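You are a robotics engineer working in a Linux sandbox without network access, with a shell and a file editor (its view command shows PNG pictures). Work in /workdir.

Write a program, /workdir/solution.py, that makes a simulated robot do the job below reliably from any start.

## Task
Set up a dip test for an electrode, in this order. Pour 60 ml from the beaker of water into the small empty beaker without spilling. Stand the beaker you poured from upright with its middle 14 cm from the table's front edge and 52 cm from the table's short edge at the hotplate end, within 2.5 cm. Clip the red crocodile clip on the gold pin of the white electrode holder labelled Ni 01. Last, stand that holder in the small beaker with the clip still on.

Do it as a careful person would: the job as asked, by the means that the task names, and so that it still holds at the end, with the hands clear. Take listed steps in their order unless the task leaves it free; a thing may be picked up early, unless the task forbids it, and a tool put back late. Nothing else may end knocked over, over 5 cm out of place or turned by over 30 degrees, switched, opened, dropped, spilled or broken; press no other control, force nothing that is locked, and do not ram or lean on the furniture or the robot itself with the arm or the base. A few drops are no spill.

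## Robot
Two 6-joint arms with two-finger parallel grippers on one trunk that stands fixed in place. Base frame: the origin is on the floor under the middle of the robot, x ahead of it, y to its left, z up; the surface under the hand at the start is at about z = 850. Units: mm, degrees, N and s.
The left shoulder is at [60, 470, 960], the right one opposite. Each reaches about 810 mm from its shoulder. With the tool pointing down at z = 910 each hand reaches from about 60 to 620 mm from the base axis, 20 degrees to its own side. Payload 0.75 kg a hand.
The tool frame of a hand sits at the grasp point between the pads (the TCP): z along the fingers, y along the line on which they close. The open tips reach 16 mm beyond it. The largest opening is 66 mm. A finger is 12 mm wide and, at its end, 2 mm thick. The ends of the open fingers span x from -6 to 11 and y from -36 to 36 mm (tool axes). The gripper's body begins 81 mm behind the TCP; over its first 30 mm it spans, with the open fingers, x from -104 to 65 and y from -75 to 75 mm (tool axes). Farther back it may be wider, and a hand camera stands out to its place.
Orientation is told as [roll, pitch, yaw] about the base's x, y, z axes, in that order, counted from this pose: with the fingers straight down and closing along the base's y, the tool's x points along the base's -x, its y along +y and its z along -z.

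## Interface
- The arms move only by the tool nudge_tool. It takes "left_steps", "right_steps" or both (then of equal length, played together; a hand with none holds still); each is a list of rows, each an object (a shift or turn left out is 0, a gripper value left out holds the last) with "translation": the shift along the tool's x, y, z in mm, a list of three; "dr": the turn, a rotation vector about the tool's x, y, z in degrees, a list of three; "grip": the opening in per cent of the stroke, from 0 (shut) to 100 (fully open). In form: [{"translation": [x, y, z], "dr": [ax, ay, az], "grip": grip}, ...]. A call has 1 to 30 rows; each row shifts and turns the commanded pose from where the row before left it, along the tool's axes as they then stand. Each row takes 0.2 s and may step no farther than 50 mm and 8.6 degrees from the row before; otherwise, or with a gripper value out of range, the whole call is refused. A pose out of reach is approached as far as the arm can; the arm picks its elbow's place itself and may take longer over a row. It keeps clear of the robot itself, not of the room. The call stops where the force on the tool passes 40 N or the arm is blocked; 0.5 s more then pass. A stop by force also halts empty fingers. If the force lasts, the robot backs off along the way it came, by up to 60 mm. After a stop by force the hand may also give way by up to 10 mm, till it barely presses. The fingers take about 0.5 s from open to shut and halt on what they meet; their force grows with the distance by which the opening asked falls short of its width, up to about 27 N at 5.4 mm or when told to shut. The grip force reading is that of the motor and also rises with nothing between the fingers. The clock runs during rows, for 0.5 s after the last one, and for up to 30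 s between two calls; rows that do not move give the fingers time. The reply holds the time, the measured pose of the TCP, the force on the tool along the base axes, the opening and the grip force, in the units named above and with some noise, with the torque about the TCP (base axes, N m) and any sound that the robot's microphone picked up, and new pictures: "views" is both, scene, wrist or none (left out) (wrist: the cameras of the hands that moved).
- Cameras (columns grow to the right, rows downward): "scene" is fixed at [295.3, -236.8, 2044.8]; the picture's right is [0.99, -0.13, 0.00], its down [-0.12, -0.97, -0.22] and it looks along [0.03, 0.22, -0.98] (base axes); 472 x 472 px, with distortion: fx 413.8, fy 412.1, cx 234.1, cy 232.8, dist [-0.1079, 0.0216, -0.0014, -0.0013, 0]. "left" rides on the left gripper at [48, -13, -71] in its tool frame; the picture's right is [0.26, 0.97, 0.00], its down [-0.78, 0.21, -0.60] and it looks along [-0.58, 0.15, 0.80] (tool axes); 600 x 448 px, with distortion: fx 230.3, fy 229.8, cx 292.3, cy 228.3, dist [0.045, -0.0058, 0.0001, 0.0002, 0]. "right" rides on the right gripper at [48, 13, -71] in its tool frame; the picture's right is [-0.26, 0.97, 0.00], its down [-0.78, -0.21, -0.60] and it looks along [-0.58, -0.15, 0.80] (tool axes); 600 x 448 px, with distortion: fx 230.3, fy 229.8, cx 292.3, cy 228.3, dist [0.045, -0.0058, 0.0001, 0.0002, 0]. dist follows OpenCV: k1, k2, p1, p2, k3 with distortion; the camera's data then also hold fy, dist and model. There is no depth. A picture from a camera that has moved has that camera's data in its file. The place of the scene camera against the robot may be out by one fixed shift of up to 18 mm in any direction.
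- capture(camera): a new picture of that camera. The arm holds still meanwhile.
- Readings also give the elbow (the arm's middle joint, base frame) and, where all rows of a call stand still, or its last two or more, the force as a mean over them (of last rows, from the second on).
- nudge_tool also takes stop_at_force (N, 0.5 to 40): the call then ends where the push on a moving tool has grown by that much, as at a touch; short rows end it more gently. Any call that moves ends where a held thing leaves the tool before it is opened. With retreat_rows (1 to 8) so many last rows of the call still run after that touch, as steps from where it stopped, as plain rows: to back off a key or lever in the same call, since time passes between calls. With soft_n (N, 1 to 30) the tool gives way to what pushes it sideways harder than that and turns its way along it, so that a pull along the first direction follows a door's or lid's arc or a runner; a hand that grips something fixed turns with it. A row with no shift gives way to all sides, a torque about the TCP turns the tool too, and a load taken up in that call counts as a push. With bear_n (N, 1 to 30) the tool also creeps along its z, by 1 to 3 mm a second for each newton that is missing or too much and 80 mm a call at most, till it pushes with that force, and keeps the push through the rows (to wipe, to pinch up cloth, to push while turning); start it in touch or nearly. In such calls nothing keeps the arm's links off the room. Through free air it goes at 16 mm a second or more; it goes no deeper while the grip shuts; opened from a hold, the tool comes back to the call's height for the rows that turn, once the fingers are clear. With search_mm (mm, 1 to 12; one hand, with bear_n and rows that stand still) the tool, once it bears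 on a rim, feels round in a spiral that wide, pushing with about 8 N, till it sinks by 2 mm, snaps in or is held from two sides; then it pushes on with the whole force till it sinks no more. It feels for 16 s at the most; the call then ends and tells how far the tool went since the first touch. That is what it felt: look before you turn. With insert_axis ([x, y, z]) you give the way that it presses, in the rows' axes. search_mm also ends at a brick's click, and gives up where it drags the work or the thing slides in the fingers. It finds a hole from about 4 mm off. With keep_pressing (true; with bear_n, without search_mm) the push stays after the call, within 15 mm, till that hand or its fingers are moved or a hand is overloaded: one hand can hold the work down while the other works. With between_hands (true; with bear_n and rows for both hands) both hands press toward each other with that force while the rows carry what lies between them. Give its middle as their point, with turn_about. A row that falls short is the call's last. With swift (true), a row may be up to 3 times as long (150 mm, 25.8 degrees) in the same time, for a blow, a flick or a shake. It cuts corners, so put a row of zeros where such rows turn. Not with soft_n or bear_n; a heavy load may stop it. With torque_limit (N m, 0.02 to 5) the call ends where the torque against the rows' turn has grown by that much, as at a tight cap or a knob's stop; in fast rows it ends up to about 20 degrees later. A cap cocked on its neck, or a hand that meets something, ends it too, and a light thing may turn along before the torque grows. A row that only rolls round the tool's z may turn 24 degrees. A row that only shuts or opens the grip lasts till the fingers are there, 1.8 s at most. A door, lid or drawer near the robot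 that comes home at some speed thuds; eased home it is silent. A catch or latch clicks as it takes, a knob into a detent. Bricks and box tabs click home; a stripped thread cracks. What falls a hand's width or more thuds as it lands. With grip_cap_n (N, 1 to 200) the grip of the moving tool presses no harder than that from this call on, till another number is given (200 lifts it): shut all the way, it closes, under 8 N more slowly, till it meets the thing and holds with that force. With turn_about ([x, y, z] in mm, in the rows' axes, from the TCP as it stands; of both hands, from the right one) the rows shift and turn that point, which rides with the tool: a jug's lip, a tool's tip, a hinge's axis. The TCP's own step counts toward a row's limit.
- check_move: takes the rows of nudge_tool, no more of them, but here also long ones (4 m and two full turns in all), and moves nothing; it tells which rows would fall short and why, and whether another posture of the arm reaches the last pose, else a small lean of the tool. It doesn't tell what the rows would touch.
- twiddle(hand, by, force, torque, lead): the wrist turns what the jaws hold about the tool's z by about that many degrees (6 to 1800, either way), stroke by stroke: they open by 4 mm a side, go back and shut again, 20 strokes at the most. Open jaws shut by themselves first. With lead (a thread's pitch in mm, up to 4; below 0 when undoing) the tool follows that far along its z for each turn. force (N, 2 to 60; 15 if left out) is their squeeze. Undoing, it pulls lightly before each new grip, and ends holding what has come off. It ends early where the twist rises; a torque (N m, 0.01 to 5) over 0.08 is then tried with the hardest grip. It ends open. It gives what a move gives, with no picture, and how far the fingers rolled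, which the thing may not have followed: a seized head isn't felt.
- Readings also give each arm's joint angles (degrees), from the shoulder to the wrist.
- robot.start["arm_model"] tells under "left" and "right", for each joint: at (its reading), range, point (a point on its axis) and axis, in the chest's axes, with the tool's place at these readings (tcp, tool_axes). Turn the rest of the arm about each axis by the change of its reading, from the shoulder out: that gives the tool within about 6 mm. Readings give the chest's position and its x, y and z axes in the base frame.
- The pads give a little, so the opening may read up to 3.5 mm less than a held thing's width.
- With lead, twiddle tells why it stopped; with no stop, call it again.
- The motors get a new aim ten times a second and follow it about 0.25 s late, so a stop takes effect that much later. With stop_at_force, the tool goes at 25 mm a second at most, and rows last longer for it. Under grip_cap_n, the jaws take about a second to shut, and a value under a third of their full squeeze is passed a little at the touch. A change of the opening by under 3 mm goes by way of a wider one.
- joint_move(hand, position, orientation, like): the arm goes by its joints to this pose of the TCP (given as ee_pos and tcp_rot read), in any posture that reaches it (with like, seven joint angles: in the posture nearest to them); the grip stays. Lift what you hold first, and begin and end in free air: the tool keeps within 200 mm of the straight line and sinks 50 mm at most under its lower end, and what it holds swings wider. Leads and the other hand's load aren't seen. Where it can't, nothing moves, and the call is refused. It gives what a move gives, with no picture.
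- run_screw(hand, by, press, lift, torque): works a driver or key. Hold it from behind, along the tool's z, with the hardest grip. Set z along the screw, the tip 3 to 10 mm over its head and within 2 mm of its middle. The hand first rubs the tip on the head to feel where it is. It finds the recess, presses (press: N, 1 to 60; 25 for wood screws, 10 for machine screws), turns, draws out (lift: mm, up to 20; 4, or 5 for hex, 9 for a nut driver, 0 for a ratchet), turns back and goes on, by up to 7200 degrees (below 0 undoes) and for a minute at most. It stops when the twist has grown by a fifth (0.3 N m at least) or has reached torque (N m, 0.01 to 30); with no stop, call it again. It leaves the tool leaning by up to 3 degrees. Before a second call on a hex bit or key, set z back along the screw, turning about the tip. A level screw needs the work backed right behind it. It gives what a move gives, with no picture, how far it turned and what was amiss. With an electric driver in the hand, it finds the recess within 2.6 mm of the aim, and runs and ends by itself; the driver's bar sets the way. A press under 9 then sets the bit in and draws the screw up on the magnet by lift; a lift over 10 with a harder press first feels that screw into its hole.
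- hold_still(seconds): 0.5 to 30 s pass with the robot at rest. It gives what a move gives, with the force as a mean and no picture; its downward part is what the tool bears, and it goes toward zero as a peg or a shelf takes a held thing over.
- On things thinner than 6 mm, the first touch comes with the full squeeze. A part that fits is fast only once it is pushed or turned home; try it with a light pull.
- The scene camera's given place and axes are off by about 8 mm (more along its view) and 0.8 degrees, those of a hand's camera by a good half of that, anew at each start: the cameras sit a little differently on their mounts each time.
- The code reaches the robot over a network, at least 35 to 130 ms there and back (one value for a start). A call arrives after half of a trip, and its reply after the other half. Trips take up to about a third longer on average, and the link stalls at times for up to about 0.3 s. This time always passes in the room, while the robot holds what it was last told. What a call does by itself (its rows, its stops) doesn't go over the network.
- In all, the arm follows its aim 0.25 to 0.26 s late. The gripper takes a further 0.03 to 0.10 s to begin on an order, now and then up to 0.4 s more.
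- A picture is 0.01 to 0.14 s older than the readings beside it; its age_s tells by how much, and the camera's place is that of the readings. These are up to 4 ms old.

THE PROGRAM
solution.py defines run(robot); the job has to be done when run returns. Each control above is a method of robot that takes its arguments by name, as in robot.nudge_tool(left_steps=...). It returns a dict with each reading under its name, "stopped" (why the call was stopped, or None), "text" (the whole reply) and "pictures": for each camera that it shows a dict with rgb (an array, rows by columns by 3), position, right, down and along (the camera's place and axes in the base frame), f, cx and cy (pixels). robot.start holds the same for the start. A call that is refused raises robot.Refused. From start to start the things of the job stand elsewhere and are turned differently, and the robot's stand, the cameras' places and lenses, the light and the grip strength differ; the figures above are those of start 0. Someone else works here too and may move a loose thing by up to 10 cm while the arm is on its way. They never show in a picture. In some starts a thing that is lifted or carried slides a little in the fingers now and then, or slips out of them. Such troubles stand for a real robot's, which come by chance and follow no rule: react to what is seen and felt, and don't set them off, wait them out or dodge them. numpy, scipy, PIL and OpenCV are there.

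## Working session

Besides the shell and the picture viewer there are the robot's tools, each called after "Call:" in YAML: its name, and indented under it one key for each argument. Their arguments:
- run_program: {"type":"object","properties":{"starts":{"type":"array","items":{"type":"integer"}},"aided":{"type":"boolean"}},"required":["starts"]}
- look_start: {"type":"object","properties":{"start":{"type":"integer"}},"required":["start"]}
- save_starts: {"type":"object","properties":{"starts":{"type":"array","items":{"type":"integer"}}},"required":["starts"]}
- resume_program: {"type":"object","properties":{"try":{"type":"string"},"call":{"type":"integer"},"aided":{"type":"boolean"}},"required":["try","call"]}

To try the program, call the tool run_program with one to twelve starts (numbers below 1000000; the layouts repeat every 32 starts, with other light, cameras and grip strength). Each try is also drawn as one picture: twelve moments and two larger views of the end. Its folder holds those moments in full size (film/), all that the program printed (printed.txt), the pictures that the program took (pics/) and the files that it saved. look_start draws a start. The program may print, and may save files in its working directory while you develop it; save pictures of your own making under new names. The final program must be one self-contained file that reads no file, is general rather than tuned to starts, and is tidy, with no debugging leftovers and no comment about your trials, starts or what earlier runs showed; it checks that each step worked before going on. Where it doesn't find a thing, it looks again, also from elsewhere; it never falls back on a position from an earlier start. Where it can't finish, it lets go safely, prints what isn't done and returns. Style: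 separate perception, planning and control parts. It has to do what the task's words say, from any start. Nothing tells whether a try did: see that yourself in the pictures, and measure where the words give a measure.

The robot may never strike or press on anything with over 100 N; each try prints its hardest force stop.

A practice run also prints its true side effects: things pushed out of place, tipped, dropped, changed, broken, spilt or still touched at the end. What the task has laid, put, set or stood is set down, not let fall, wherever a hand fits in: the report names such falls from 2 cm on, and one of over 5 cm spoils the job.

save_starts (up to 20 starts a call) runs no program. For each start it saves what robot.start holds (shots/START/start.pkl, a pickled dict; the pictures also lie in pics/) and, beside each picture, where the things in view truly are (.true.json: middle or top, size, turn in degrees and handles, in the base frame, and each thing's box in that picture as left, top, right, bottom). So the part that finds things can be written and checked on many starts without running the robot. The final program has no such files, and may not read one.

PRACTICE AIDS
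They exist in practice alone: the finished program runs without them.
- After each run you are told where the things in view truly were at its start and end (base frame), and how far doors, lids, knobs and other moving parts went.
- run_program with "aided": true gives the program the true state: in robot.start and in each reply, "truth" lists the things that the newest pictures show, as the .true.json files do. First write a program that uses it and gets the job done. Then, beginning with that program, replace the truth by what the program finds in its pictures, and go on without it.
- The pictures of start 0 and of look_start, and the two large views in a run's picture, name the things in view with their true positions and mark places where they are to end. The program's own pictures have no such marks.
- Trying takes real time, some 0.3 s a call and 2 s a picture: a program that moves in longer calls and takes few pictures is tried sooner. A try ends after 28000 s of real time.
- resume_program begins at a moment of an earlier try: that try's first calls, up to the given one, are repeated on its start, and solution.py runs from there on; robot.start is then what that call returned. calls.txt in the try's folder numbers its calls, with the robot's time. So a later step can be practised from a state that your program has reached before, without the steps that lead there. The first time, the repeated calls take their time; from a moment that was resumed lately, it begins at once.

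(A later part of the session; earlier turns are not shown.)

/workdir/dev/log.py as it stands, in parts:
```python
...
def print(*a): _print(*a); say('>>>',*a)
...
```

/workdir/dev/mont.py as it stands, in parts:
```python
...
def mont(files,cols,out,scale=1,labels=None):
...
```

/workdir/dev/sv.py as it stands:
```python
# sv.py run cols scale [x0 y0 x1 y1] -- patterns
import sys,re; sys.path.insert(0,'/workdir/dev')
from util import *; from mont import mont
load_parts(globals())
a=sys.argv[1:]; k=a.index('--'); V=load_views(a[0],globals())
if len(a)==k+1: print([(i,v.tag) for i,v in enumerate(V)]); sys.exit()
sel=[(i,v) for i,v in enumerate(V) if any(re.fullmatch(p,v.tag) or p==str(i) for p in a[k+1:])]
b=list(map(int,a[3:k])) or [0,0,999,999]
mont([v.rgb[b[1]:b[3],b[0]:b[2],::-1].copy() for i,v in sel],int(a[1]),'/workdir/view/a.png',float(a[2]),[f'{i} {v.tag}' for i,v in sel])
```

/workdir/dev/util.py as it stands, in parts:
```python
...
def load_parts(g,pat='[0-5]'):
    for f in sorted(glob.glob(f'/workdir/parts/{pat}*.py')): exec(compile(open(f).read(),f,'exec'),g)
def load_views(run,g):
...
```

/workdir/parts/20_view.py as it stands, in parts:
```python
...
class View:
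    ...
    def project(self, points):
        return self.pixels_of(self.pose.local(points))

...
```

```bash
cd /workdir && cut -c1-190 runs/020_start9/log.txt | head -150
```

```text
[13] left calibrated [-1.1 -0.5  0.1  4.  -0.1  1.  -5.1 -1.9 -1.8  0.3 -0.4 -0.2 14.  -6.8 -1.7] [ 11.  -11.3   0. ] [162, 107, 162, 152, 187, 209]
[22] right calibrated [ 0.1  0.2 -0.  -0.6  1.7  1.5 -4.9 -0.9 -1.7  0.1 -0.1  0.  -7.5 14.8 -0.1] [-10.6  10.3   0. ] [223, 188, 166, 215, 227]
[23] edges 253.0 686.0 SH [ 12.5 -11.8   0. ] [ 14.4 -14.7   0. ]
[23]     beaker of water 0.37 err [0.5 0.1 0. ] tilt 0.0/0 az 0/17.0
[23]     small beaker 0.29 err [ 0.4 -0.2 -0.5] tilt 0.0/0 az 0/169.0
[23]     electrode holder 0.41 err [-0.3 -0.3  0.4] tilt 88.0/88 az 0/-90.0
[23]     red clip 0.29 err [-0.2 -0.   0.5] tilt 90.0/90 az 89/0.0
[26]   refit pour/locate_beakers/locate v11 holes 134 0.37 by [-0.1 -0.1] err [ 0.3 -0.3 -0.5] tilt 0.0/0 az 0/169.0
[28]   spout 168 lead 0.107
[30]   spout 170 lead 0.087
[30]   water small beaker v13 0.0 tilt 0
[30]   refit locate_beakers/locate/examine v13 holes 120 0.39 by [-0.3 -0.2] err [ 0.4 -0.5 -0.5] tilt 0.0/0 az 170/169.0
[30] located left small beaker 0.33 err [ 0.7 -0.3 -0.5] tilt 0.0/0 az 170/169.0 ml 0.0
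[32]   refit pour/locate_beakers/locate v14 holes 204 0.29 by [-1.7 -0.9] err [-1.2 -0.9  0. ] tilt 0.0/0 az 0/17.0
[34]   spout 18 lead 0.069
[36]   spout 18 lead 0.091
[36]   water beaker of water v16 149.3 tilt 0
[36]   refit locate_beakers/locate/examine v16 holes 135 0.45 by [-0.3 -0.4] err [-0.3 -0.4  0. ] tilt 0.0/0 az 18/17.0
[36] located left beaker of water 0.34 err [ 0.  -0.1  0. ] tilt 0.0/0 az 18/17.0 ml 149.3
[36] plan_pour 0.8s [('dir', 30, 'hold', np.float64(38.0), -15)]
[39]   refit pick_up/check_small/small_stays v17 holes 196 0.45 by [-1.2  1.2] err [-0.5  0.9 -0.5] tilt 0.0/0 az 170/169.0
[40]   refit pour/pick_up/offset_of v18 holes 62 0.22 by [1.  0.3] err [1.1 0.3 0. ] tilt 0.0/0 az 18/17.0
[42]   refit pour/pick_up/offset_of v19 holes 35 0.24 by [ 3.3 -2.6] err [ 3.3 -2.7  0. ] tilt 0.0/0 az 18/17.0
[44]   refit pour/pick_up/offset_of v20 holes 42 0.23 by [ 3.2 -2.3] err [ 3.2 -2.4  0. ] tilt 0.0/0 az 18/17.0
[52] grasped beaker of water 59.8 [33.3  1.2 18.2]
[56]   hold carry_to_pour/check_hold/measure_hold v21 holes 41 0.20 err [-1.  -1.8 -0.5] tilt 0.4/0 az 18/17.0 
[57]   refit carry_to_pour/watched_small/small_stays v22 holes 183 0.51 by [-0.9  1.4] err [-0.3  1.1 -0.5] tilt 0.0/0 az 170/169.0
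[57] plan_pour_from_hand 0.1s [('dir', 30, 'hold', np.float64(38.0), -15)]
[59]   hold carry_to_pour/check_hold/measure_hold v23 holes 39 0.14 err [-1.  -1.1  0. ] tilt 0.4/0 az 30/28.0 
[60]   refit carry_to_pour/watched_small/small_stays v24 holes 196 0.47 by [-0.9  1.3] err [-0.2  1.  -0.5] tilt 0.0/0 az 170/169.0
[62]   hold follow_hold/check_hold/measure_hold v25 holes 45 0.20 err [-0.2 -0.8 -0.3] tilt 27.0/27 az 30/28.0 
[66]   refit tip/check_small/small_stays v26 holes 187 0.47 by [-0.7  1.5] err [-0.   1.2 -0.5] tilt 0.0/0 az 170/169.0
[69]   refit tip/check_small/small_stays v27 holes 182 0.37 by [-0.2  0.4] err [ 0.5  0.1 -0.5] tilt 0.0/0 az 170/169.0
[69]   water small beaker v27 42.0 tilt 51
[70]   hold follow_hold/check_hold/measure_hold v28 holes 45 0.17 err [-0.5 -0.6  0.7] tilt 51.0/51 az 30/27.0 
[73]   refit tip/check_small/small_stays v29 holes 186 0.35 by [-0.2  0.3] err [ 0.5 -0.  -0.5] tilt 0.0/0 az 170/169.0
[73]   water small beaker v29 64.9 tilt 56
[74]   hold follow_hold/check_hold/measure_hold v30 holes 50 0.17 err [-0.6 -0.3  0.8] tilt 56.5/56 az 30/26.0 
[76]   refit stand/watched_small/small_stays v31 holes 196 0.42 by [-0.6  0.1] err [ 0.1 -0.2 -0.5] tilt 0.0/0 az 170/169.0
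[77]   hold set_down/check_hold/measure_hold v32 holes 31 0.15 err [-0.5 -1.3 -0.4] tilt 0.6/1 az 30/28.0 
[79]   hold set_down/check_hold/measure_hold v33 holes 28 0.13 err [-0.1 -1.7 -0. ] tilt 0.8/1 az 30/28.0 
[89]   refit attempt/stand/locate v34 holes 113 0.35 by [0.3 1. ] err [-0.2 -0.5  0. ] tilt 0.0/0 az 30/28.0
[91]   spout 30 lead 0.017
[93]   spout 28 lead 0.075
[93]   water beaker of water v36 88.9 tilt 0
[93]   refit stand/locate/examine v36 holes 142 0.45 by [-0.5 -0.6] err [-0.8 -0.7  0. ] tilt 0.0/0 az 28/28.0
[93] located left beaker of water 0.33 err [-0.2 -0.1  0. ] tilt 0.0/0 az 28/28.0 ml 88.9
[99]   refit clip_on/locate_holder/locate v38 holes 160 0.46 by [-0.4 -0.1] err [-0.8 -0.4  0.4] tilt 88.0/88 az 0/-90.0
[99] located right electrode holder 0.46 err [-0.8 -0.4  0.4] tilt 88.0/88 az 0/-90.0 
[101]   clip on pin 0.3s 0.08 [-11.9  -1.6   2.5]
[103]   refit attempt/clip_on/locate v40 holes 177 0.36 by [-0.8  0.1] err [-0.6  0.1  0.5] tilt 90.0/90 az 90/0.0
[103] located right red clip 0.36 err [-0.6  0.1  0.5] tilt 90.0/90 az 90/0.0 
[104]   refit clip_on/watched_small/small_stays v41 holes 166 0.16 by [-1.7  0.1] err [-1.  -0.2 -0.5] tilt 0.0/0 az 170/169.0
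[106]   refit clip_on/watched_small/locate v42 holes 191 0.33 by [-0.4  1.3] err [ 0.2  1.  -0.5] tilt 0.0/0 az 170/169.0
[108]   spout 166 lead 0.095
[110]   spout 170 lead 0.106
[110]   water small beaker v44 59.3 tilt 0
[110]   refit watched_small/locate/examine v44 holes 127 0.37 by [ 0.3 -0.7] err [ 0.5 -0.5 -0.5] tilt 0.0/0 az 170/169.0
[110] located left small beaker 0.29 err [ 0.2  0.2 -0.5] tilt 0.0/0 az 170/169.0 ml 59.3
[115]   refit pick_up/check_small/small_stays v46 holes 167 0.17 by [-1.7 -0.5] err [-1.4 -0.3 -0.5] tilt 0.0/0 az 170/169.0
[116]   refit clip_on/pick_up/seen_again v47 holes 105 0.41 by [ 0.  -0.2] err [-0.6 -0.1  0.5] tilt 90.0/90 az 90/0.0
[118]   refit clip_on/pick_up/seen_again v48 holes 74 0.39 by [ 0.2 -0.2] err [-0.5 -0.3  0.5] tilt 90.0/90 az 90/0.0
[120]   refit clip_on/pick_up/seen_again v49 holes 41 0.38 by [ 0.2 -0.1] err [-0.5 -0.4  0.5] tilt 90.0/90 az 89/0.0
[129] grasped red clip 21.2 [-26.7   4.8  18.4]
[131]   held clip_on/push_on/aim_clip v50 holes 32 0.22>0.37 by [-0.6  1.1  0. ] [-0.  -0.  -0.6] 
          old err [ 1.  -1.3 -1.4] tilt 88.2/88 az 0/-89.0 new err [ 1.6 -0.4 -1.3] tilt 88.2/88 az 1/-89.0
[131]   refit push_on/aim_clip/seen_again v50 holes 32 0.39 by [ 0.5 -0.1] err [-0.3 -0.8  0.4] tilt 88.0/88 az -0/-90.0
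[133]   held clip_on/push_on/aim_clip v51 holes 28 0.36>0.36 by [-0.  0.  0.] [ 0. -0. -0.] 
          old err [ 1.4 -0.6 -1.5] tilt 88.0/88 az -1/-90.0 new err [ 1.4 -0.6 -1.5] tilt 88.0/88 az -1/-90.0
[133]   refit push_on/aim_clip/seen_again v51 holes 28 0.37 by [ 0.2 -0.5] err [-0.  -0.9  0.4] tilt 88.0/88 az 0/-90.0
[139]   held clip_on/push_on/aim_clip v52 holes 27 0.36>0.36 by [-0.   0.1 -0. ] [0.  0.  0.2] 
          old err [ 1.2 -0.5 -0.9] tilt 88.2/88 az 0/-89.0 new err [ 1.2 -0.3 -0.9] tilt 88.2/88 az 0/-89.0
[139]   refit push_on/aim_clip/seen_again v52 holes 27 0.38 by [ 0.2 -0. ] err [ 0.2 -1.1  0.4] tilt 88.0/88 az -0/-90.0
[150] >>>   !! 150 None snap ['heard: snap']
[151]   refit clip_on/push_on/seen_again v53 holes 28 0.34 by [ 2.8 -1.1] err [ 2.  -1.5 -1.6] tilt 88.0/88 az 1/-90.0
[153]   refit clip_on/push_on/seen_again v54 holes 28 0.33 by [-11.9   0.3] err [ 0.1 -1.  -0.6] tilt 88.0/88 az 2/-89.0
[160]   refit clip_on/locate_holder/locate v55 holes 175 0.44 by [-0.7  2.6] err [-0.6 -0.8 -0.6] tilt 88.0/90 az 1/-89.0
[160] located right electrode holder 0.44 err [-0.6 -0.8 -0.6] tilt 88.0/90 az 1/-89.0 
[162]   clip on pin 0.3s 0.40 [-15.5  -0.2  -3.6]
[168]   refit clip_on/locate_holder/locate v58 holes 173 0.43 by [-0.2 -0.3] err [-0.8 -0.9 -0.6] tilt 88.0/90 az 1/-89.0
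[168] located right electrode holder 0.43 err [-0.8 -0.9 -0.6] tilt 88.0/90 az 1/-89.0 
[170]   clip on pin 0.3s 0.40 [-15.1   0.2  -3.1]
[171]   refit dip/watched_small/small_stays v60 holes 167 0.16 by [-1.  -0.9] err [-0.8 -0.7 -0.5] tilt 0.0/0 az 170/169.0
[175]   refit pick_up/check_small/small_stays v61 holes 161 0.16 by [-0.3 -0.2] err [-0.1  0.  -0.5] tilt 0.0/0 az 170/169.0
[176]   refit dip/pick_up/seen_again v62 holes 114 0.41 by [ 0.  -0.1] err [-0.8 -0.8 -0.6] tilt 88.0/90 az 2/-89.0
[178]   refit dip/pick_up/seen_again v63 holes 68 0.43 by [ 0.  -0.1] err [-0.8 -0.7 -0.6] tilt 88.0/90 az 2/-89.0
[180]   refit dip/pick_up/seen_again v64 holes 38 0.40 by [-0.1  0.1] err [-0.9 -0.8 -0.6] tilt 88.0/90 az 1/-89.0
[191] grasped electrode holder 13.3 [ 4.5 -0.5 11.5]
[193]   held dip/carry_to_beaker/check_hold v65 holes 98 0.32>0.35 by [-0.8  0.2  1.9] [-2.7 -0.5 -2.2] 
          old err [-0.8 -0.2 -1. ] tilt 87.7/89 az 1/-88.0 new err [-0.4 -0.3 -3.3] tilt 87.2/89 az 2/-88.0
[194]   refit carry_to_beaker/watched_small/small_stays v66 holes 166 0.18 by [-1.4 -1. ] err [-1.1 -0.7 -0.5] tilt 0.0/0 az 170/169.0
[194] plan_dip 0.0s [85, 16]
[198]   refit dip/carry_to_beaker/small_stays v67 holes 168 0.14 by [-0.8 -0.7] err [-0.5 -0.4 -0.5] tilt 0.0/0 az 170/169.0
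[199]   refit carry_to_beaker/watched_small/small_stays v68 holes 168 0.14 by [-1.  -0.7] err [-0.7 -0.5 -0.5] tilt 0.0/0 az 170/169.0
[199] >>> Could not stand the holder in the small beaker: the left hand has no place from which to see [450.  72. 921.].
[200]   refit put_down/watched_small/small_stays v69 holes 169 0.14 by [-1.  -0.3] err [-0.8 -0.1 -0.5] tilt 0.0/0 az 170/169.0
[200] >>> While letting go: the left hand has no place from which to see [450.  72. 921.].
[201]   refit put_down/watched_small/small_stays v70 holes 168 0.13 by [-1.2 -0.7] err [-1.  -0.5 -0.5] tilt 0.0/0 az 170/169.0
[201] >>> While letting go: the left hand has no place from which to see [450.  72. 921.].
[205] >>>   !! 205 None thud, thud ['heard: thud, thud']
[207]   refit clip_on/locate_holder/locate v72 holes 178 0.02 by [ 4.5 -5.8] err [ 70.2 281.4  -2.6] tilt 88.0/92 az -9/59.0
[213]   refit clip_on/locate_holder/locate v75 holes 200 0.11 by [ 4.  -1.3] err [205.3 169.9  -2.6] tilt 88.0/92 az 18/59.0
[215]   refit clip_on/locate_holder/locate v76 holes 195 0.11 by [ 4.6 -1.2] err [205.8 170.   -2.6] tilt 88.0/92 az 18/59.0
[225]   refit clip_on/locate_holder/locate v81 holes 181 0.35 by [-2.2  1.4] err [ 0.9 -0.1 -2.6] tilt 88.0/92 az 150/59.0
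[225] located right electrode holder 0.35 err [ 0.9 -0.1 -2.6] tilt 88.0/92 az 150/59.0 
[227]   clip on pin 0.3s 0.32 [-15.2   1.5  -1.5]
[228]   refit dip/watched_small/small_stays v83 holes 175 0.17 by [-1.3 -1.4] err [-1.  -1.2 -0.5] tilt 0.0/0 az 170/169.0
[231]   refit pick_up/check_small/small_stays v84 holes 177 0.16 by [1.  0.1] err [ 1.2  0.3 -0.5] tilt 0.0/0 az 170/169.0
[232]   refit dip/pick_up/seen_again v85 holes 80 0.35 by [-0.1  0.1] err [ 0.7 -0.1 -2.6] tilt 88.0/92 az 151/59.0
[234]   refit dip/pick_up/seen_again v86 holes 46 0.35 by [-0.2 -0.7] err [ 0.6 -0.5 -2.6] tilt 88.0/92 az 150/59.0
[236]   refit dip/pick_up/seen_again v87 holes 32 0.34 by [ 0.  -0.1] err [ 0.6 -0.7 -2.6] tilt 88.0/92 az 150/59.0
[245] grasped electrode holder 12.9 [ 3.8  0.7 10.9]
[247]   held dip/carry_to_beaker/check_hold v88 holes 57 0.17>0.23 by [-0.3 -0.1 -0.8] [0.4 5.6 0.7] 
          old err [ 0.9 -0.1 -1.1] tilt 87.7/91 az 150/59.0 new err [ 1.5 -0.3  2.6] tilt 86.7/91 az 150/59.0
[248]   refit carry_to_beaker/watched_small/small_stays v89 holes 176 0.15 by [-0.9 -1.7] err [-0.6 -1.5 -0.5] tilt 0.0/0 az 170/169.0
[250]   refit carry_to_beaker/watched_small/locate v90 holes 172 0.33 by [0.  0.7] err [ 0.3  0.9 -0.5] tilt 0.0/0 az 170/169.0
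[252]   spout 168 lead 0.099
[254]   spout 168 lead 0.090
[254]   water small beaker v92 59.0 tilt 0
[254]   refit watched_small/locate/examine v92 holes 111 0.43 by [ 1.  -0.2] err [ 1.2 -0.1 -0.5] tilt 0.0/0 az 168/169.0
[254] located left small beaker 0.30 err [ 0.3  0.1 -0.5] tilt 0.0/0 az 168/169.0 ml 59.0
[256] plan_dip 0.0s [85, 16]
[259]   refit dip/carry_to_beaker/small_stays v94 holes 167 0.13 by [-1.  -0.3] err [-0.7 -0.2 -0.5] tilt 0.0/0 az 168/169.0
[260]   refit carry_to_beaker/watched_small/small_stays v95 holes 163 0.14 by [-0.5 -0.1] err [-0.2  0.  -0.5] tilt 0.0/0 az 168/169.0
[260] >>> Could not stand the holder in the small beaker: the left hand has no place from which to see [450.  72. 921.].
[261]   refit put_down/watched_small/small_stays v96 holes 163 0.13 by [-1.1  0.2] err [-0.8  0.3 -0.5] tilt 0.0/0 az 168/169.0
[261] >>> While letting go: the left hand has no place from which to see [450.  72. 921.].
[262]   refit put_down/watched_small/small_stays v97 holes 165 0.13 by [-1.4  0.1] err [-1.2  0.1 -0.5] tilt 0.0/0 az 168/169.0
[262] >>> While letting go: the left hand has no place from which to see [450.  72. 921.].
[266] >>>   !! 266 None thud ['heard: thud']
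[268]   refit clip_on/locate_holder/locate v99 holes 218 0.00 by [4.9 0.6] err [127.   30.4   1.4] tilt 88.0/86 az 145/68.0
[274]   refit clip_on/locate_holder/locate v102 holes 140 0.27 by [-0.5 -0.1] err [ 0.8 -0.3  1.4] tilt 88.0/86 az 147/68.0
[274] located right electrode holder 0.27 err [ 0.8 -0.3  1.4] tilt 88.0/86 az 147/68.0 
[276]   clip on pin 0.3s 0.28 [-14.4  -0.8  -3.2]
[277]   refit dip/watched_small/small_stays v104 holes 185 0.14 by [-1.1 -1.6] err [-0.8 -1.5 -0.5] tilt 0.0/0 az 168/169.0
[279]   refit dip/watched_small/locate v105 holes 173 0.31 by [-0.2  0.6] err [ 0.1  0.7 -0.5] tilt 0.0/0 az 168/169.0
[281]   spout 168 lead 0.094
[283]   spout 168 lead 0.090
[283]   water small beaker v107 59.1 tilt 0
[283]   refit watched_small/locate/examine v107 holes 111 0.42 by [ 1.  -0.1] err [ 1.1 -0.2 -0.5] tilt 0.0/0 az 168/169.0
[283] located left small beaker 0.30 err [ 0.1 -0.1 -0.5] tilt 0.0/0 az 168/169.0 ml 59.1
[288]   refit pick_up/check_small/small_stays v109 holes 169 0.16 by [-1.5  0.6] err [-1.4  0.5 -0.5] tilt 0.0/0 az 168/169.0
[289]   refit dip/pick_up/seen_again v110 holes 40 0.26 by [-0.2  0.2] err [ 0.3 -0.5  1.4] tilt 88.0/86 az 148/68.0
[291]   refit dip/pick_up/seen_again v111 holes 21 0.25 by [-0.1  0.4] err [0.3 0.1 1.4] tilt 88.0/86 az 147/68.0
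[293]   refit dip/pick_up/seen_again v112 holes 15 0.29 by [0.2 0. ] err [0.5 0.  1.4] tilt 88.0/86 az 147/68.0
[303] grasped electrode holder 12.7 [ 2.8  1.1 11. ]
[305]   held dip/carry_to_beaker/check_hold v113 holes 24 0.14>0.26 by [ 1.3 -0.3 -3.6] [-2.7 -2.7 -2.3] 
          old err [2.2 1.4 3.1] tilt 88.7/86 az 147/66.0 new err [2.9 0.5 5.2] tilt 86.0/86 az 148/66.0
[306]   refit carry_to_beaker/watched_small/small_stays v114 holes 172 0.16 by [-1.3  0.5] err [-1.1  0.4 -0.5] tilt 0.0/0 az 168/169.0
[308]   refit carry_to_beaker/watched_small/locate v115 holes 190 0.33 by [0.6 1.2] err [ 0.7  1.1 -0.5] tilt 0.0/0 az 168/169.0
```

```bash
cd /workdir && python dev/sv.py 020_start9 2 1.3 -- 41 67 65 71 && grep -v "refit\|spout" runs/020_start0/log.txt | cut -c1-200 | head -70
```

```text
[13] left calibrated [ -0.4  -0.2   0.1   1.   -0.4   2.9   6.8   0.7  -6.4   0.   -0.   -0.1  11.7 -11.4   0.1] [ 12.3 -12.4   0. ] [301, 138, 201, 182, 224, 274]
[22] right calibrated [ 0.6 -0.   0.  -2.   0.9 -0.   3.5  2.6 -3.4 -0.1  0.   0.  -9.6 15.6 -0.5] [-10.5  11.9   0. ] [290, 195, 152, 210, 237]
[23] edges 203.0 686.0 SH [ 12.5 -11.8   0. ] [ 14.5 -13.1   0. ]
[23]     beaker of water 0.37 err [-0.2  0.   0. ] tilt 0.0/0 az 0/-161.0
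[23]     small beaker 0.29 err [ 0.2 -0.5 -0.5] tilt 0.0/0 az 0/31.0
[23]     electrode holder 0.41 err [-0.4 -0.4  0.4] tilt 88.0/88 az -0/-90.0
[23]     red clip 0.29 err [-0.1  0.   0.5] tilt 90.0/90 az 89/0.0
[30]   water small beaker v13 0.0 tilt 0
[30] located left small beaker 0.34 err [ 0.4 -0.6 -0.5] tilt 0.0/0 az 32/31.0 ml 0.0
[36]   water beaker of water v16 148.7 tilt 0
[36] located left beaker of water 0.38 err [0.3 0.  0. ] tilt 0.0/0 az -160/-161.0 ml 148.7
[36] plan_pour 0.5s [('dir', -120, 'hold', np.float64(45.0), 30)]
[53] grasped beaker of water 59.3 [42.2 -0.9 16.9]
[56]   hold carry_to_pour/check_hold/measure_hold v21 holes 18 0.15 err [-0.3  0.6  0.3] tilt 0.2/0 az -160/-161.0 
[57] plan_pour_from_hand 0.0s [('dir', -120, 'hold', np.float64(45.0), 30)]
[59]   hold carry_to_pour/check_hold/measure_hold v23 holes 24 0.14 err [-0.4 -1.7 -1.1] tilt 0.6/0 az -121/-121.0 
[62]   hold follow_hold/check_hold/measure_hold v25 holes 39 0.18 err [ 0.3 -0.6 -0.9] tilt 27.0/27 az -121/-121.0 
[67]   water small beaker v27 44.4 tilt 52
[68]   hold follow_hold/check_hold/measure_hold v28 holes 26 0.12 err [ 0.3  1.7 -0.7] tilt 50.9/52 az -119/-120.0 
[71]   water small beaker v29 65.6 tilt 57
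[72]   hold follow_hold/check_hold/measure_hold v30 holes 0 0.13 err [ 0.2  1.1 -0.5] tilt 56.4/57 az -120/-121.0 
[75]   hold set_down/check_hold/measure_hold v32 holes 23 0.15 err [-0.2 -0.8 -0.2] tilt 0.9/1 az -120/-120.0 
[77]   hold set_down/check_hold/measure_hold v33 holes 30 0.16 err [-0.2 -1.7 -1.2] tilt 0.9/1 az -120/-121.0 
[91]   water beaker of water v36 80.8 tilt 0
[91] located left beaker of water 0.37 err [0.2 0.5 0. ] tilt 0.0/0 az -120/-120.0 ml 80.8
[97] located right electrode holder 0.43 err [-0.8 -0.4  0.4] tilt 88.0/88 az 0/-90.0 
[99]   clip on pin 0.3s 0.07 [-12.1  -1.8   2.4]
[101] located right red clip 0.34 err [-0.7  0.2  0.5] tilt 90.0/90 az 90/0.0 
[119] grasped red clip 21.4 [-26.4   5.9  17.8]
[121]   held clip_on/push_on/aim_clip v46 holes 44 0.31>0.32 by [-0.9 -0.1  0. ] [0.  0.  0.4] 
          old err [-0.2  0.2 -0.6] tilt 87.9/88 az 1/-88.0 new err [ 0.7  0.3 -0.5] tilt 87.9/88 az 0/-88.0
[129]   held clip_on/push_on/aim_clip v47 holes 35 0.32>0.32 by [0. 0. 0.] [-0.  0.  0.] 
          old err [ 1.2 -0.3 -0.4] tilt 88.2/88 az -0/-89.0 new err [ 1.2 -0.3 -0.4] tilt 88.2/88 az -0/-89.0
[132]   held clip_on/push_on/aim_clip v48 holes 36 0.33>0.33 by [-0.1  0.   0. ] [ 0.  -0.  -0.4] 
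          old err [ 1.3 -0.1 -0.4] tilt 87.9/88 az -0/-89.0 new err [ 1.4 -0.3 -0.4] tilt 87.9/88 az 0/-89.0
[135] >>>   !! 135 None snap ['heard: snap']
[145] located right electrode holder 0.40 err [-0.  -0.7 -0.6] tilt 88.0/90 az 1/-89.0 
[147]   clip on pin 0.3s 0.39 [-15.2   0.5  -3.5]
[153] located right electrode holder 0.39 err [ 0.  -0.8 -0.6] tilt 88.0/90 az 1/-89.0 
[155]   clip on pin 0.3s 0.38 [-14.9   0.5  -3.6]
[171] grasped electrode holder 13.4 [ 3.5 -1.5 10.8]
[173]   held dip/carry_to_beaker/check_hold v61 holes 125 0.04>0.30 by [-4.5  0.8  9.4] [-4.6 -4.1 -4.5] 
          old err [-1.   2.1 -1. ] tilt 88.0/90 az 2/-89.0 new err [  0.2   1.8 -13.7] tilt 83.8/90 az 2/-89.0
[174] plan_dip 0.0s [85, 16]
[178]   held dip/carry_to_beaker/check_hold v64 holes 45 0.14>0.17 by [ 2.6  0.8 -6. ] [-2.5 -1.9 -2.7] 
          old err [ 3.  12.   2.3] tilt 16.1/10 az 80/-175.0 new err [2.  6.7 2.6] tilt 18.1/10 az 80/-175.0
[178] >>> Could not stand the holder in the small beaker: the holder has slipped in the fingers.
[179] >>> While letting go: there is no free way to lay the holder down.
[180] >>> While letting go: there is no free way to lay the holder down.
[184] >>>   !! 184 None thud, thud ['heard: thud, thud']
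[206] located right electrode holder 0.29 err [ 0.7 -0.7 -0.6] tilt 88.0/88 az 169/79.0 
[208]   clip on pin 0.3s 0.35 [-15.4   1.1   1.1]
[209] plan_room 0.1s NONE
[209] >>> Could not stand the holder in the small beaker: there is no free way to make room for the holder.
[223] located right electrode holder 0.35 err [ 1.5 -0.7 -0.6] tilt 88.0/88 az 169/79.0 
[225]   clip on pin 0.3s 0.32 [-14.9   0.5   1.4]
[241] grasped electrode holder 13.4 [ 3.8 -1.2 11.8]
[243]   held dip/carry_to_beaker/check_hold v92 holes 78 0.14>0.27 by [-3.9 -0.3  7.8] [1.8 4.4 1.8] 
          old err [ 0.4 -0.7 -0.2] tilt 88.6/89 az 168/78.0 new err [-0.6 -0.6 -6.4] tilt 87.0/89 az 168/78.0
[244] plan_dip 0.1s [85, 16]
[248]   held dip/carry_to_beaker/check_hold v95 holes 22 0.16>0.18 by [ 2.   0.7 -5.5] [-1.4 -3.2 -1.6] 
          old err [2.2 6.5 0.9] tilt 15.9/20 az 87/-174.0 new err [1.5 2.5 0.9] tilt 19.1/20 az 85/-174.0
[248] >>> Could not stand the holder in the small beaker: the holder has slipped in the fingers.
[249] >>> While letting go: there is no free way to lay the holder down.
[250] >>> While letting go: there is no free way to lay the holder down.
[254] >>>   !! 254 None thud ['heard: thud']
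[262] located right electrode holder 0.37 err [ 0.7 -0.7 -0.6] tilt 88.0/90 az 167/76.0 
[264]   clip on pin 0.3s 0.31 [-15.2   0.9   1.2]
[265] plan_room 0.6s NONE
[265] >>> Could not stand the holder in the small beaker: there is no free way to make room for the holder.
```

View /workdir/view/a.png

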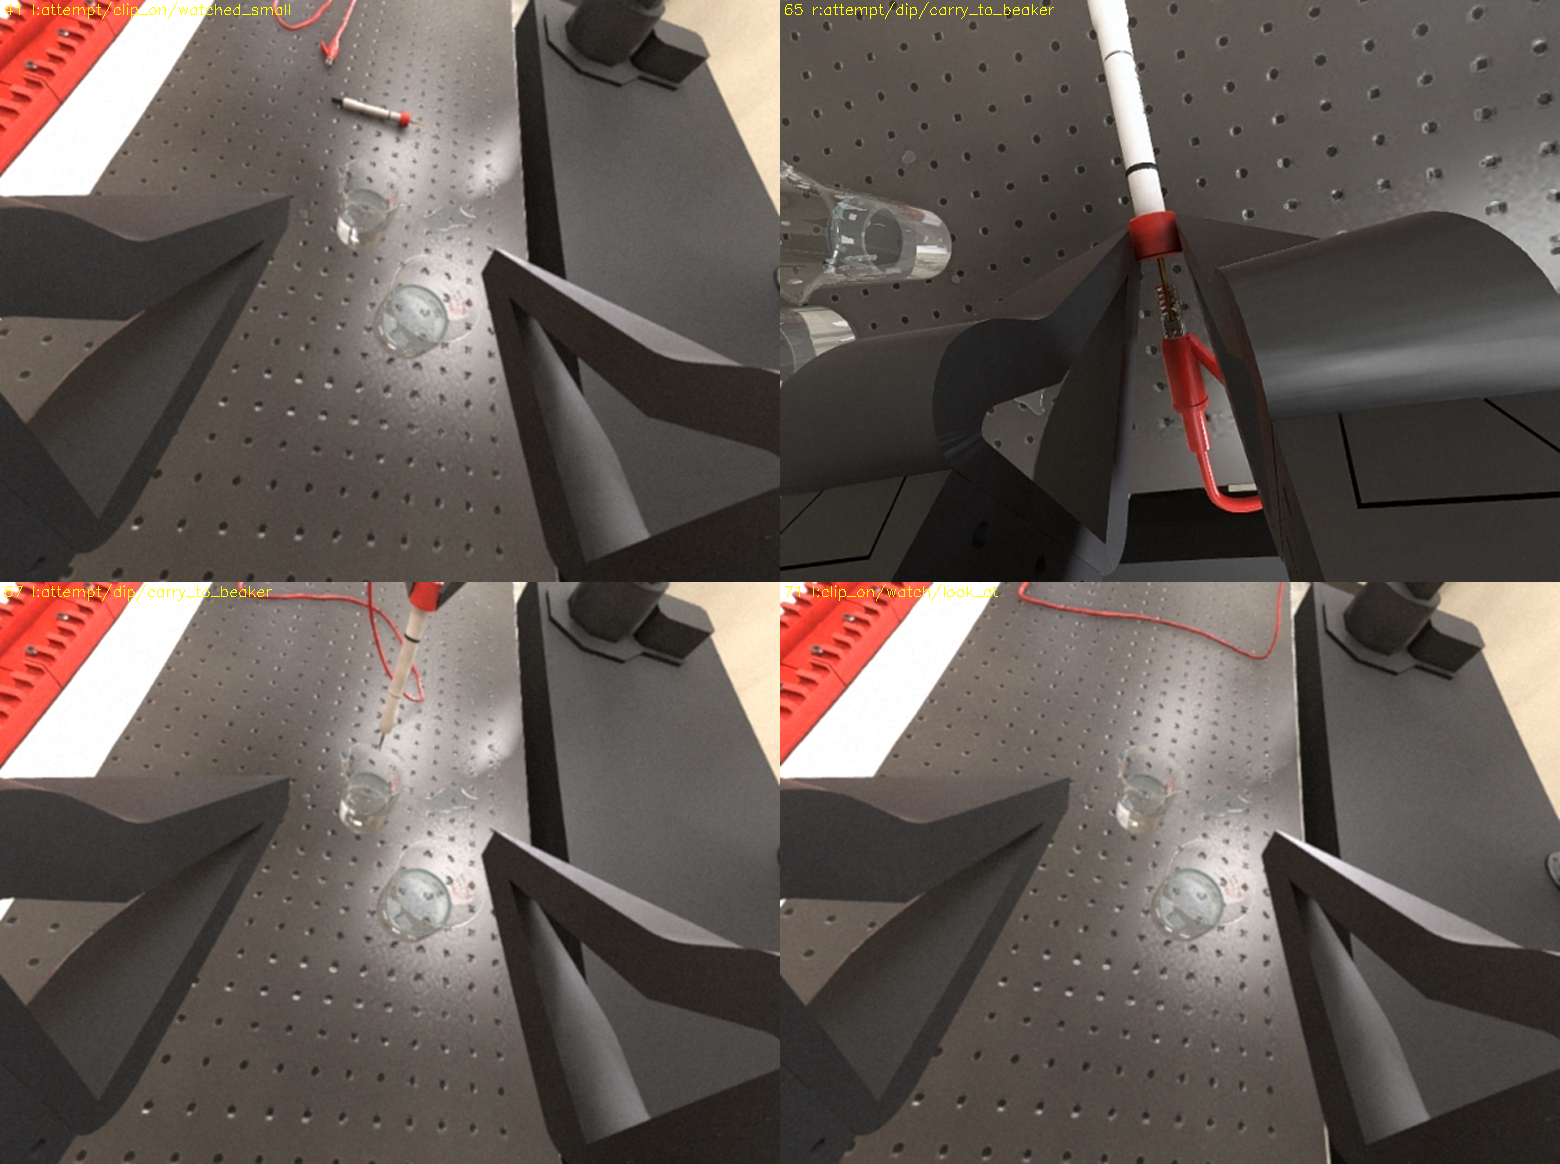

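```bash
cd /workdir && for r in 018_start0 018_start2 018_start24 019_start2 020_start0 020_start2 020_start9 020_start24; do echo == $r; grep "  water\|follow_hold" runs/$r/log.txt | cut -c1-150 | head -16; done; python dev/sv.py 020_start9 3 0.9 -- 11 12 22 27 29 43
```

```text
== 018_start0
== 018_start2
== 018_start24
== 019_start2
== 020_start0
[30]   water small beaker v13 0.0 tilt 0
[36]   water beaker of water v16 148.7 tilt 0
[62]   hold follow_hold/check_hold/measure_hold v25 holes 39 0.18 err [ 0.3 -0.6 -0.9] tilt 27.0/27 az -121/-121.0 
[67]   water small beaker v27 44.4 tilt 52
[68]   hold follow_hold/check_hold/measure_hold v28 holes 26 0.12 err [ 0.3  1.7 -0.7] tilt 50.9/52 az -119/-120.0 
[71]   water small beaker v29 65.6 tilt 57
[72]   hold follow_hold/check_hold/measure_hold v30 holes 0 0.13 err [ 0.2  1.1 -0.5] tilt 56.4/57 az -120/-121.0 
[91]   water beaker of water v36 80.8 tilt 0
== 020_start2
[30]   water small beaker v13 0.0 tilt 0
[36]   water beaker of water v16 149.7 tilt 0
[61]   hold follow_hold/check_hold/measure_hold v25 holes 33 0.28 err [-0.6 -1.   0.3] tilt 27.1/27 az -45/-43.0 
[68]   water small beaker v27 39.4 tilt 51
[69]   hold follow_hold/check_hold/measure_hold v28 holes 31 0.24 err [-0.  -1.2  0.7] tilt 51.0/51 az -45/-43.0 
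[72]   water small beaker v29 61.5 tilt 57
[73]   hold follow_hold/check_hold/measure_hold v30 holes 34 0.27 err [-0.3 -1.2  0.9] tilt 56.9/57 az -45/-43.0 
[91]   water beaker of water v36 85.6 tilt 0
[262]   water beaker of water v74 85.4 tilt 0
== 020_start9
[30]   water small beaker v13 0.0 tilt 0
[36]   water beaker of water v16 149.3 tilt 0
[62]   hold follow_hold/check_hold/measure_hold v25 holes 45 0.20 err [-0.2 -0.8 -0.3] tilt 27.0/27 az 30/28.0 
[69]   water small beaker v27 42.0 tilt 51
[70]   hold follow_hold/check_hold/measure_hold v28 holes 45 0.17 err [-0.5 -0.6  0.7] tilt 51.0/51 az 30/27.0 
[73]   water small beaker v29 64.9 tilt 56
[74]   hold follow_hold/check_hold/measure_hold v30 holes 50 0.17 err [-0.6 -0.3  0.8] tilt 56.5/56 az 30/26.0 
[93]   water beaker of water v36 88.9 tilt 0
[110]   water small beaker v44 59.3 tilt 0
[254]   water small beaker v92 59.0 tilt 0
[283]   water small beaker v107 59.1 tilt 0
[312]   water small beaker v117 58.8 tilt 0
== 020_start24
[30]   water small beaker v13 0.0 tilt 0
[43]   water small beaker v19 0.0 tilt 0
[49]   water beaker of water v22 148.6 tilt 0
[85]   water small beaker v31 0.0 tilt 0
[91]   water beaker of water v34 148.7 tilt 0
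[116]   hold follow_hold/check_hold/measure_hold v43 holes 32 0.23 err [ 1.4 -1.8  0.3] tilt 27.3/30 az -89/-89.0 
[121]   water small beaker v45 53.3 tilt 54
[122]   hold follow_hold/check_hold/measure_hold v46 holes 31 0.18 err [ 1.  -1.8 -0.6] tilt 51.7/54 az -91/-90.0 
[125]   water small beaker v47 63.7 tilt 56
[126]   hold follow_hold/check_hold/measure_hold v48 holes 27 0.16 err [ 0.9 -2.3 -0.5] tilt 53.8/56 az -90/-89.0 
[150]   water beaker of water v54 86.5 tilt 0
[169]   water small beaker v62 62.4 tilt 0grep: runs/018_start0/log.txt: No such file or directory
grep: runs/018_start2/log.txt: No such file or directory
grep: runs/018_start24/log.txt: No such file or directory
grep: runs/019_start2/log.txt: No such file or directory
```

View /workdir/view/a.png

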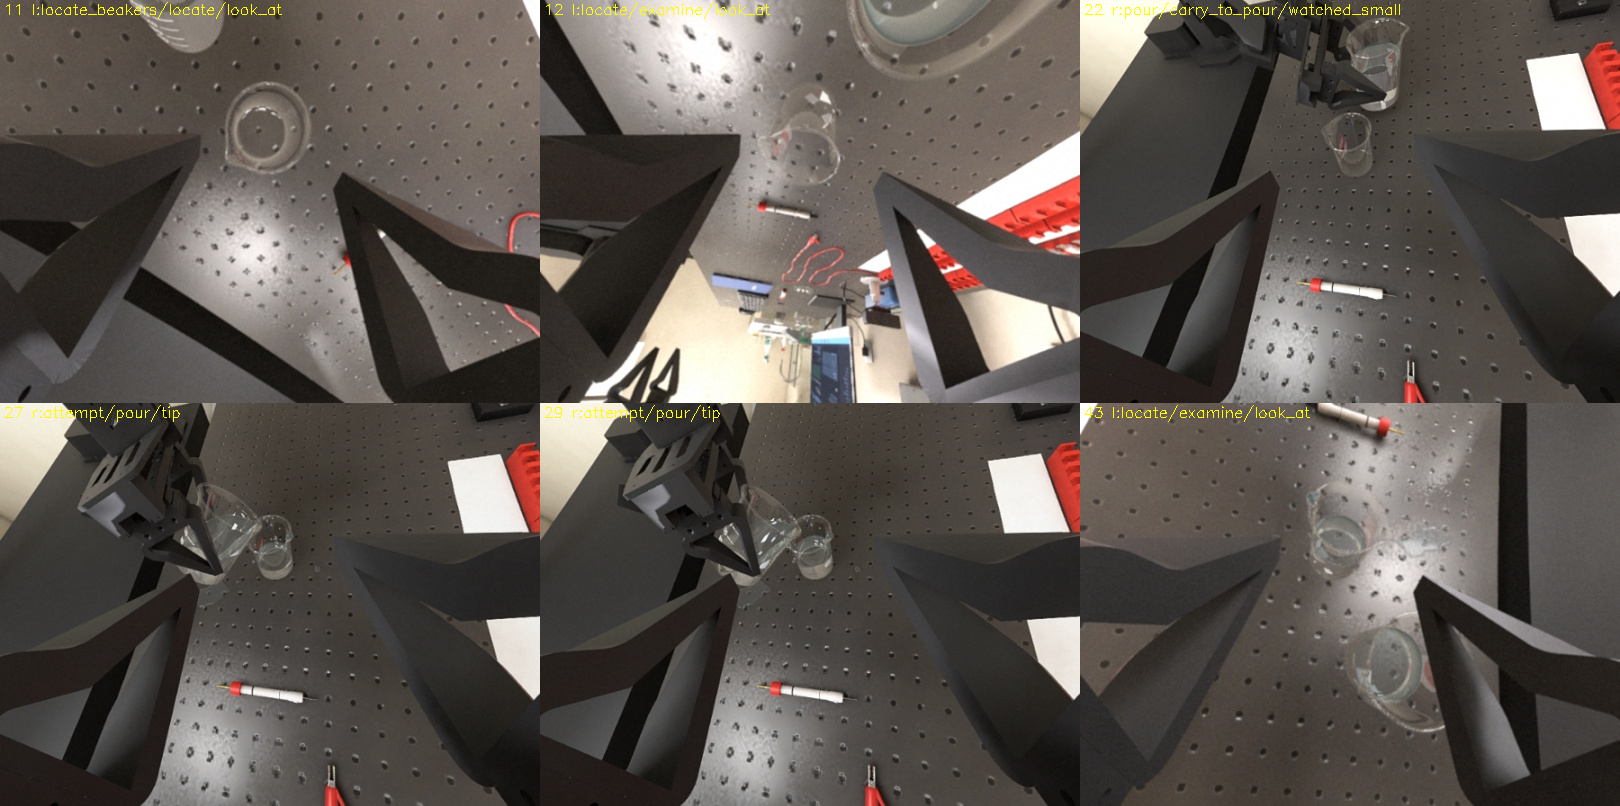

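```bash
cd /workdir && ls runs/020_start9 runs/020_start9/film; grep -il spil runs/02*/*.txt runs/01*/*.txt 2>/dev/null | head; cat runs/020_start9/printed.txt | head -20; sed -n 55,80p runs/020_start9/calls.txt | cut -c1-150; python dev/sv.py 020_start9 3 2.6 130 60 330 260 -- 26 27 29 31 && cp view/a.png view/b.png && python dev/sv.py 020_start0 3 2.6 130 60 330 260 -- 26 27 29 31 && cp view/a.png view/c.png; python - <<'E'
import cv2,numpy as np
a=cv2.imread('/workdir/view/b.png');b=cv2.imread('/workdir/view/c.png');print(a.shape,b.shape)
E
```

```text
runs/020_start9:
calls.txt
film
film.png
log.txt
pics
printed.txt
rec.pkl
solution.py
views.pkl

runs/020_start9/film:
00_0s.png
01_26s.png
02_64s.png
03_92s.png
04_117s.png
05_150s.png
06_206s.png
07_262s.png
08_326s.png
09_406s.png
10_514s.png
11_626s.png
  !! 150 None snap ['heard: snap']
Could not stand the holder in the small beaker: the left hand has no place from which to see [450.  72. 921.].
While letting go: the left hand has no place from which to see [450.  72. 921.].
While letting go: the left hand has no place from which to see [450.  72. 921.].
  !! 205 None thud, thud ['heard: thud, thud']
Could not stand the holder in the small beaker: the left hand has no place from which to see [450.  72. 921.].
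While letting go: the left hand has no place from which to see [450.  72. 921.].
While letting go: the left hand has no place from which to see [450.  72. 921.].
  !! 266 None thud ['heard: thud']
Could not stand the holder in the small beaker: the left hand has no place from which to see [450.  72. 921.].
While letting go: the left hand has no place from which to see [450.  72. 921.].
While letting go: the left hand has no place from which to see [450.  72. 921.].
  !! 324 None thud, thud ['heard: thud, thud']
Could not stand the holder in the small beaker: the left hand has no place from which to see [450.  72. 921.].
While letting go: the left hand has no place from which to see [450.  72. 921.].
While letting go: the left hand has no place from which to see [450.  72. 921.].
  !! 365 None thud, thud ['heard: thud, thud']
Could not stand the holder in the small beaker: the left hand has no place from which to see [450.  72. 921.].
While letting go: the left hand has no place from which to see [450.  72. 921.].
While letting go: the left hand has no place from which to see [450.  72. 921.].
55 110.8 s nudge_tool
56 110.9 s capture
57 111.2 s capture
58 116.6 s nudge_tool
59 116.7 s capture
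60 117.0 s capture
61 120.6 s nudge_tool
62 120.8 s capture
63 121.8 s nudge_tool
64 122.6 s nudge_tool
65 123.5 s nudge_tool
66 123.6 s capture
67 127.6 s nudge_tool
68 131.3 s hold_still
69 131.4 s capture
70 131.8 s capture
71 133.4 s nudge_tool
72 137.1 s hold_still
73 137.2 s capture
74 137.5 s capture
75 141.4 s nudge_tool
76 141.5 s capture
77 141.9 s capture
78 145.8 s nudge_tool
79 145.9 s capture
80 147.7 s nudge_tool
(1040, 1560, 3) (1040, 1560, 3)
```

```bash
cd /workdir && cat > dev/spots.py <<'E'
# spots.py: crop views around the small beaker: run:view ...
import sys; sys.path.insert(0,'/workdir/dev')
from util import *; from mont import mont
load_parts(globals())
ims=[];labs=[]
half=int(sys.argv[1]); cols=int(sys.argv[2]); sc=float(sys.argv[3])
for a in sys.argv[4:]:
    run,idx=a.split(':'); V=load_views(run,globals())
    for i in map(int,idx.split(',')):
        v=V[i]; t=v.truth['small beaker']; c=np.array(t['centre'])+[12.5,-11.8,0]
        x,y=v.project(c).astype(int); im=cv2.copyMakeBorder(v.rgb[:,:,::-1].copy(),half,half,half,half,0)
        ims.append(im[y:y+2*half,x:x+2*half].copy()); labs.append(f'{run} {i}')
mont(ims,cols,'/workdir/view/a.png',sc,labs)
E
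sed -n 1,60p dev/util.py; python dev/spots.py 90 4 2.3 020_start9:26,27,29,31 020_start0:26,27,29,31 020_start2:26,27,29,31
```

```text
import json,cv2,numpy as np,sys
np.set_printoptions(precision=2,suppress=True,linewidth=170)
def loadpic(f):
    p=json.load(open(f.replace('.png','.json'))); p['rgb']=cv2.imread(f)[:,:,::-1].copy(); return p
import glob,pickle,time
def load_parts(g,pat='[0-5]'):
    for f in sorted(glob.glob(f'/workdir/parts/{pat}*.py')): exec(compile(open(f).read(),f,'exec'),g)
def load_views(run,g):
    out=[]
    for d in pickle.load(open(f'/workdir/runs/{run}/views.pkl','rb')):
        rgb=cv2.imdecode(d['png'],1)
        v=g['View'](dict(rgb=rgb,position=d['pos'],right=d['rot'][:,0],down=d['rot'][:,1],along=d['rot'][:,2],f=d['focal'][0],fy=d['focal'][1],cx=d['centre'][0],cy=d['centre'][1],dist=d['dist']))
        v.free=np.unpackbits(d['free'])[:v.grey.size].reshape(v.grey.shape).copy(); v.tag=d['tag']; v.d=d; v.anchored=d['anchored']
        v.tool=g['Pose'](*d['tool']) if d['tool'] else None
        out.append(v)
    return out
def top(v,c,half,step,h,tick=5):
    ticks=np.arange(-half,half+step/2,step); x,y=np.meshgrid(c[0]+ticks,c[1]+ticks,indexing='ij')
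    P=np.stack([x,y,np.full_like(x,850+h)],-1); im=v.sample(v.rgb[:,:,::-1].copy(),P).copy()
    for ax in (0,1):
      for t in np.arange(np.ceil((c[ax]-half)/tick)*tick,c[ax]+half,tick):
        i=int(round((t-c[ax]+half)/step))
        cv2.line(im,*(((0,i),(6,i)) if ax==0 else ((i,0),(i,6))),(0,255,255),1)
        if t%(2*tick)==0: cv2.putText(im,'%d'%t,(8,i+4) if ax==0 else (i-14,18),0,.38,(0,255,255),1)
    return im
def overlay(v,shape,pose,half=40,scale=4,centre=None,im=None,gain=1):
    c=v.project(pose.pos if centre is None else centre)
    M=np.array([[scale,0,scale*(half-c[0])],[0,scale,scale*(half-c[1])]],float)
    im=cv2.warpAffine(np.clip(v.rgb[:,:,::-1]*float(gain),0,255).astype(np.uint8),M,(int(2*half*scale),)*2,flags=cv2.INTER_CUBIC)
    for sh,po in (zip(shape,pose if isinstance(pose,list) else [pose]) if isinstance(shape,list) else [(shape,pose)]):
      for l in sh.lines(po.local(v.pose.pos)):
        for p in v.project(po.apply(l.points)): cv2.circle(im,tuple(np.round(M@[*p,1]).astype(int)),1,(0,255,0),-1)
    return im

def run_shift(V,g):
    t=V[0].d['truth']['rinse beaker']; k=g['WATER_BEAKER']
    S=[np.array([x,y,0]) for x in (12.5,-12.5) for y in (-11.8,13.2)]
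    return max(S,key=lambda s:g['score_at'](V[:6],k,g['Beaker'](k,g['at_height'](np.array(t['centre'])+s,0)).pose))Traceback (most recent call last):
  File "/workdir/dev/spots.py", line 10, in <module>
    v=V[i]; t=v.truth['small beaker']; c=np.array(t['centre'])+[12.5,-11.8,0]
              ^^^^^^^
AttributeError: 'View' object has no attribute 'truth'
```

View /workdir/view/a.png

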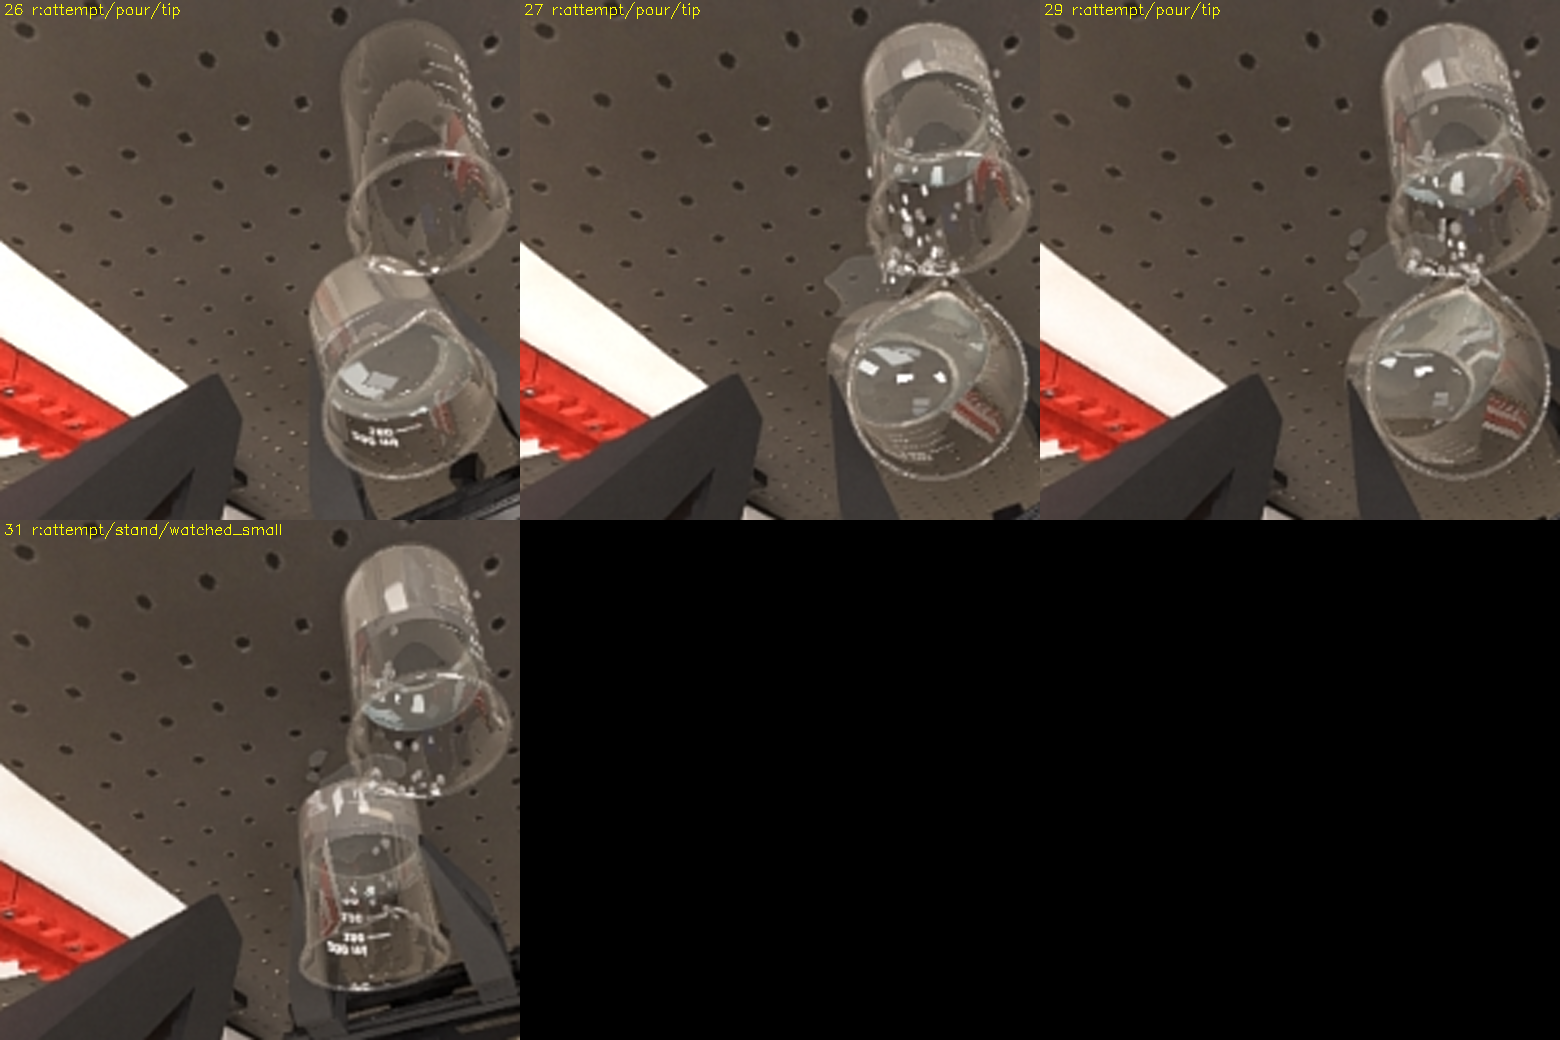

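```bash
cd /workdir && sed -i "s/v.truth\[/v.d['truth'][/" dev/spots.py && python dev/spots.py 85 4 2.3 020_start9:26,27,29,31 020_start24:44,45,47,49 020_start2:26,27,29,31
```

```text
(no output)
```

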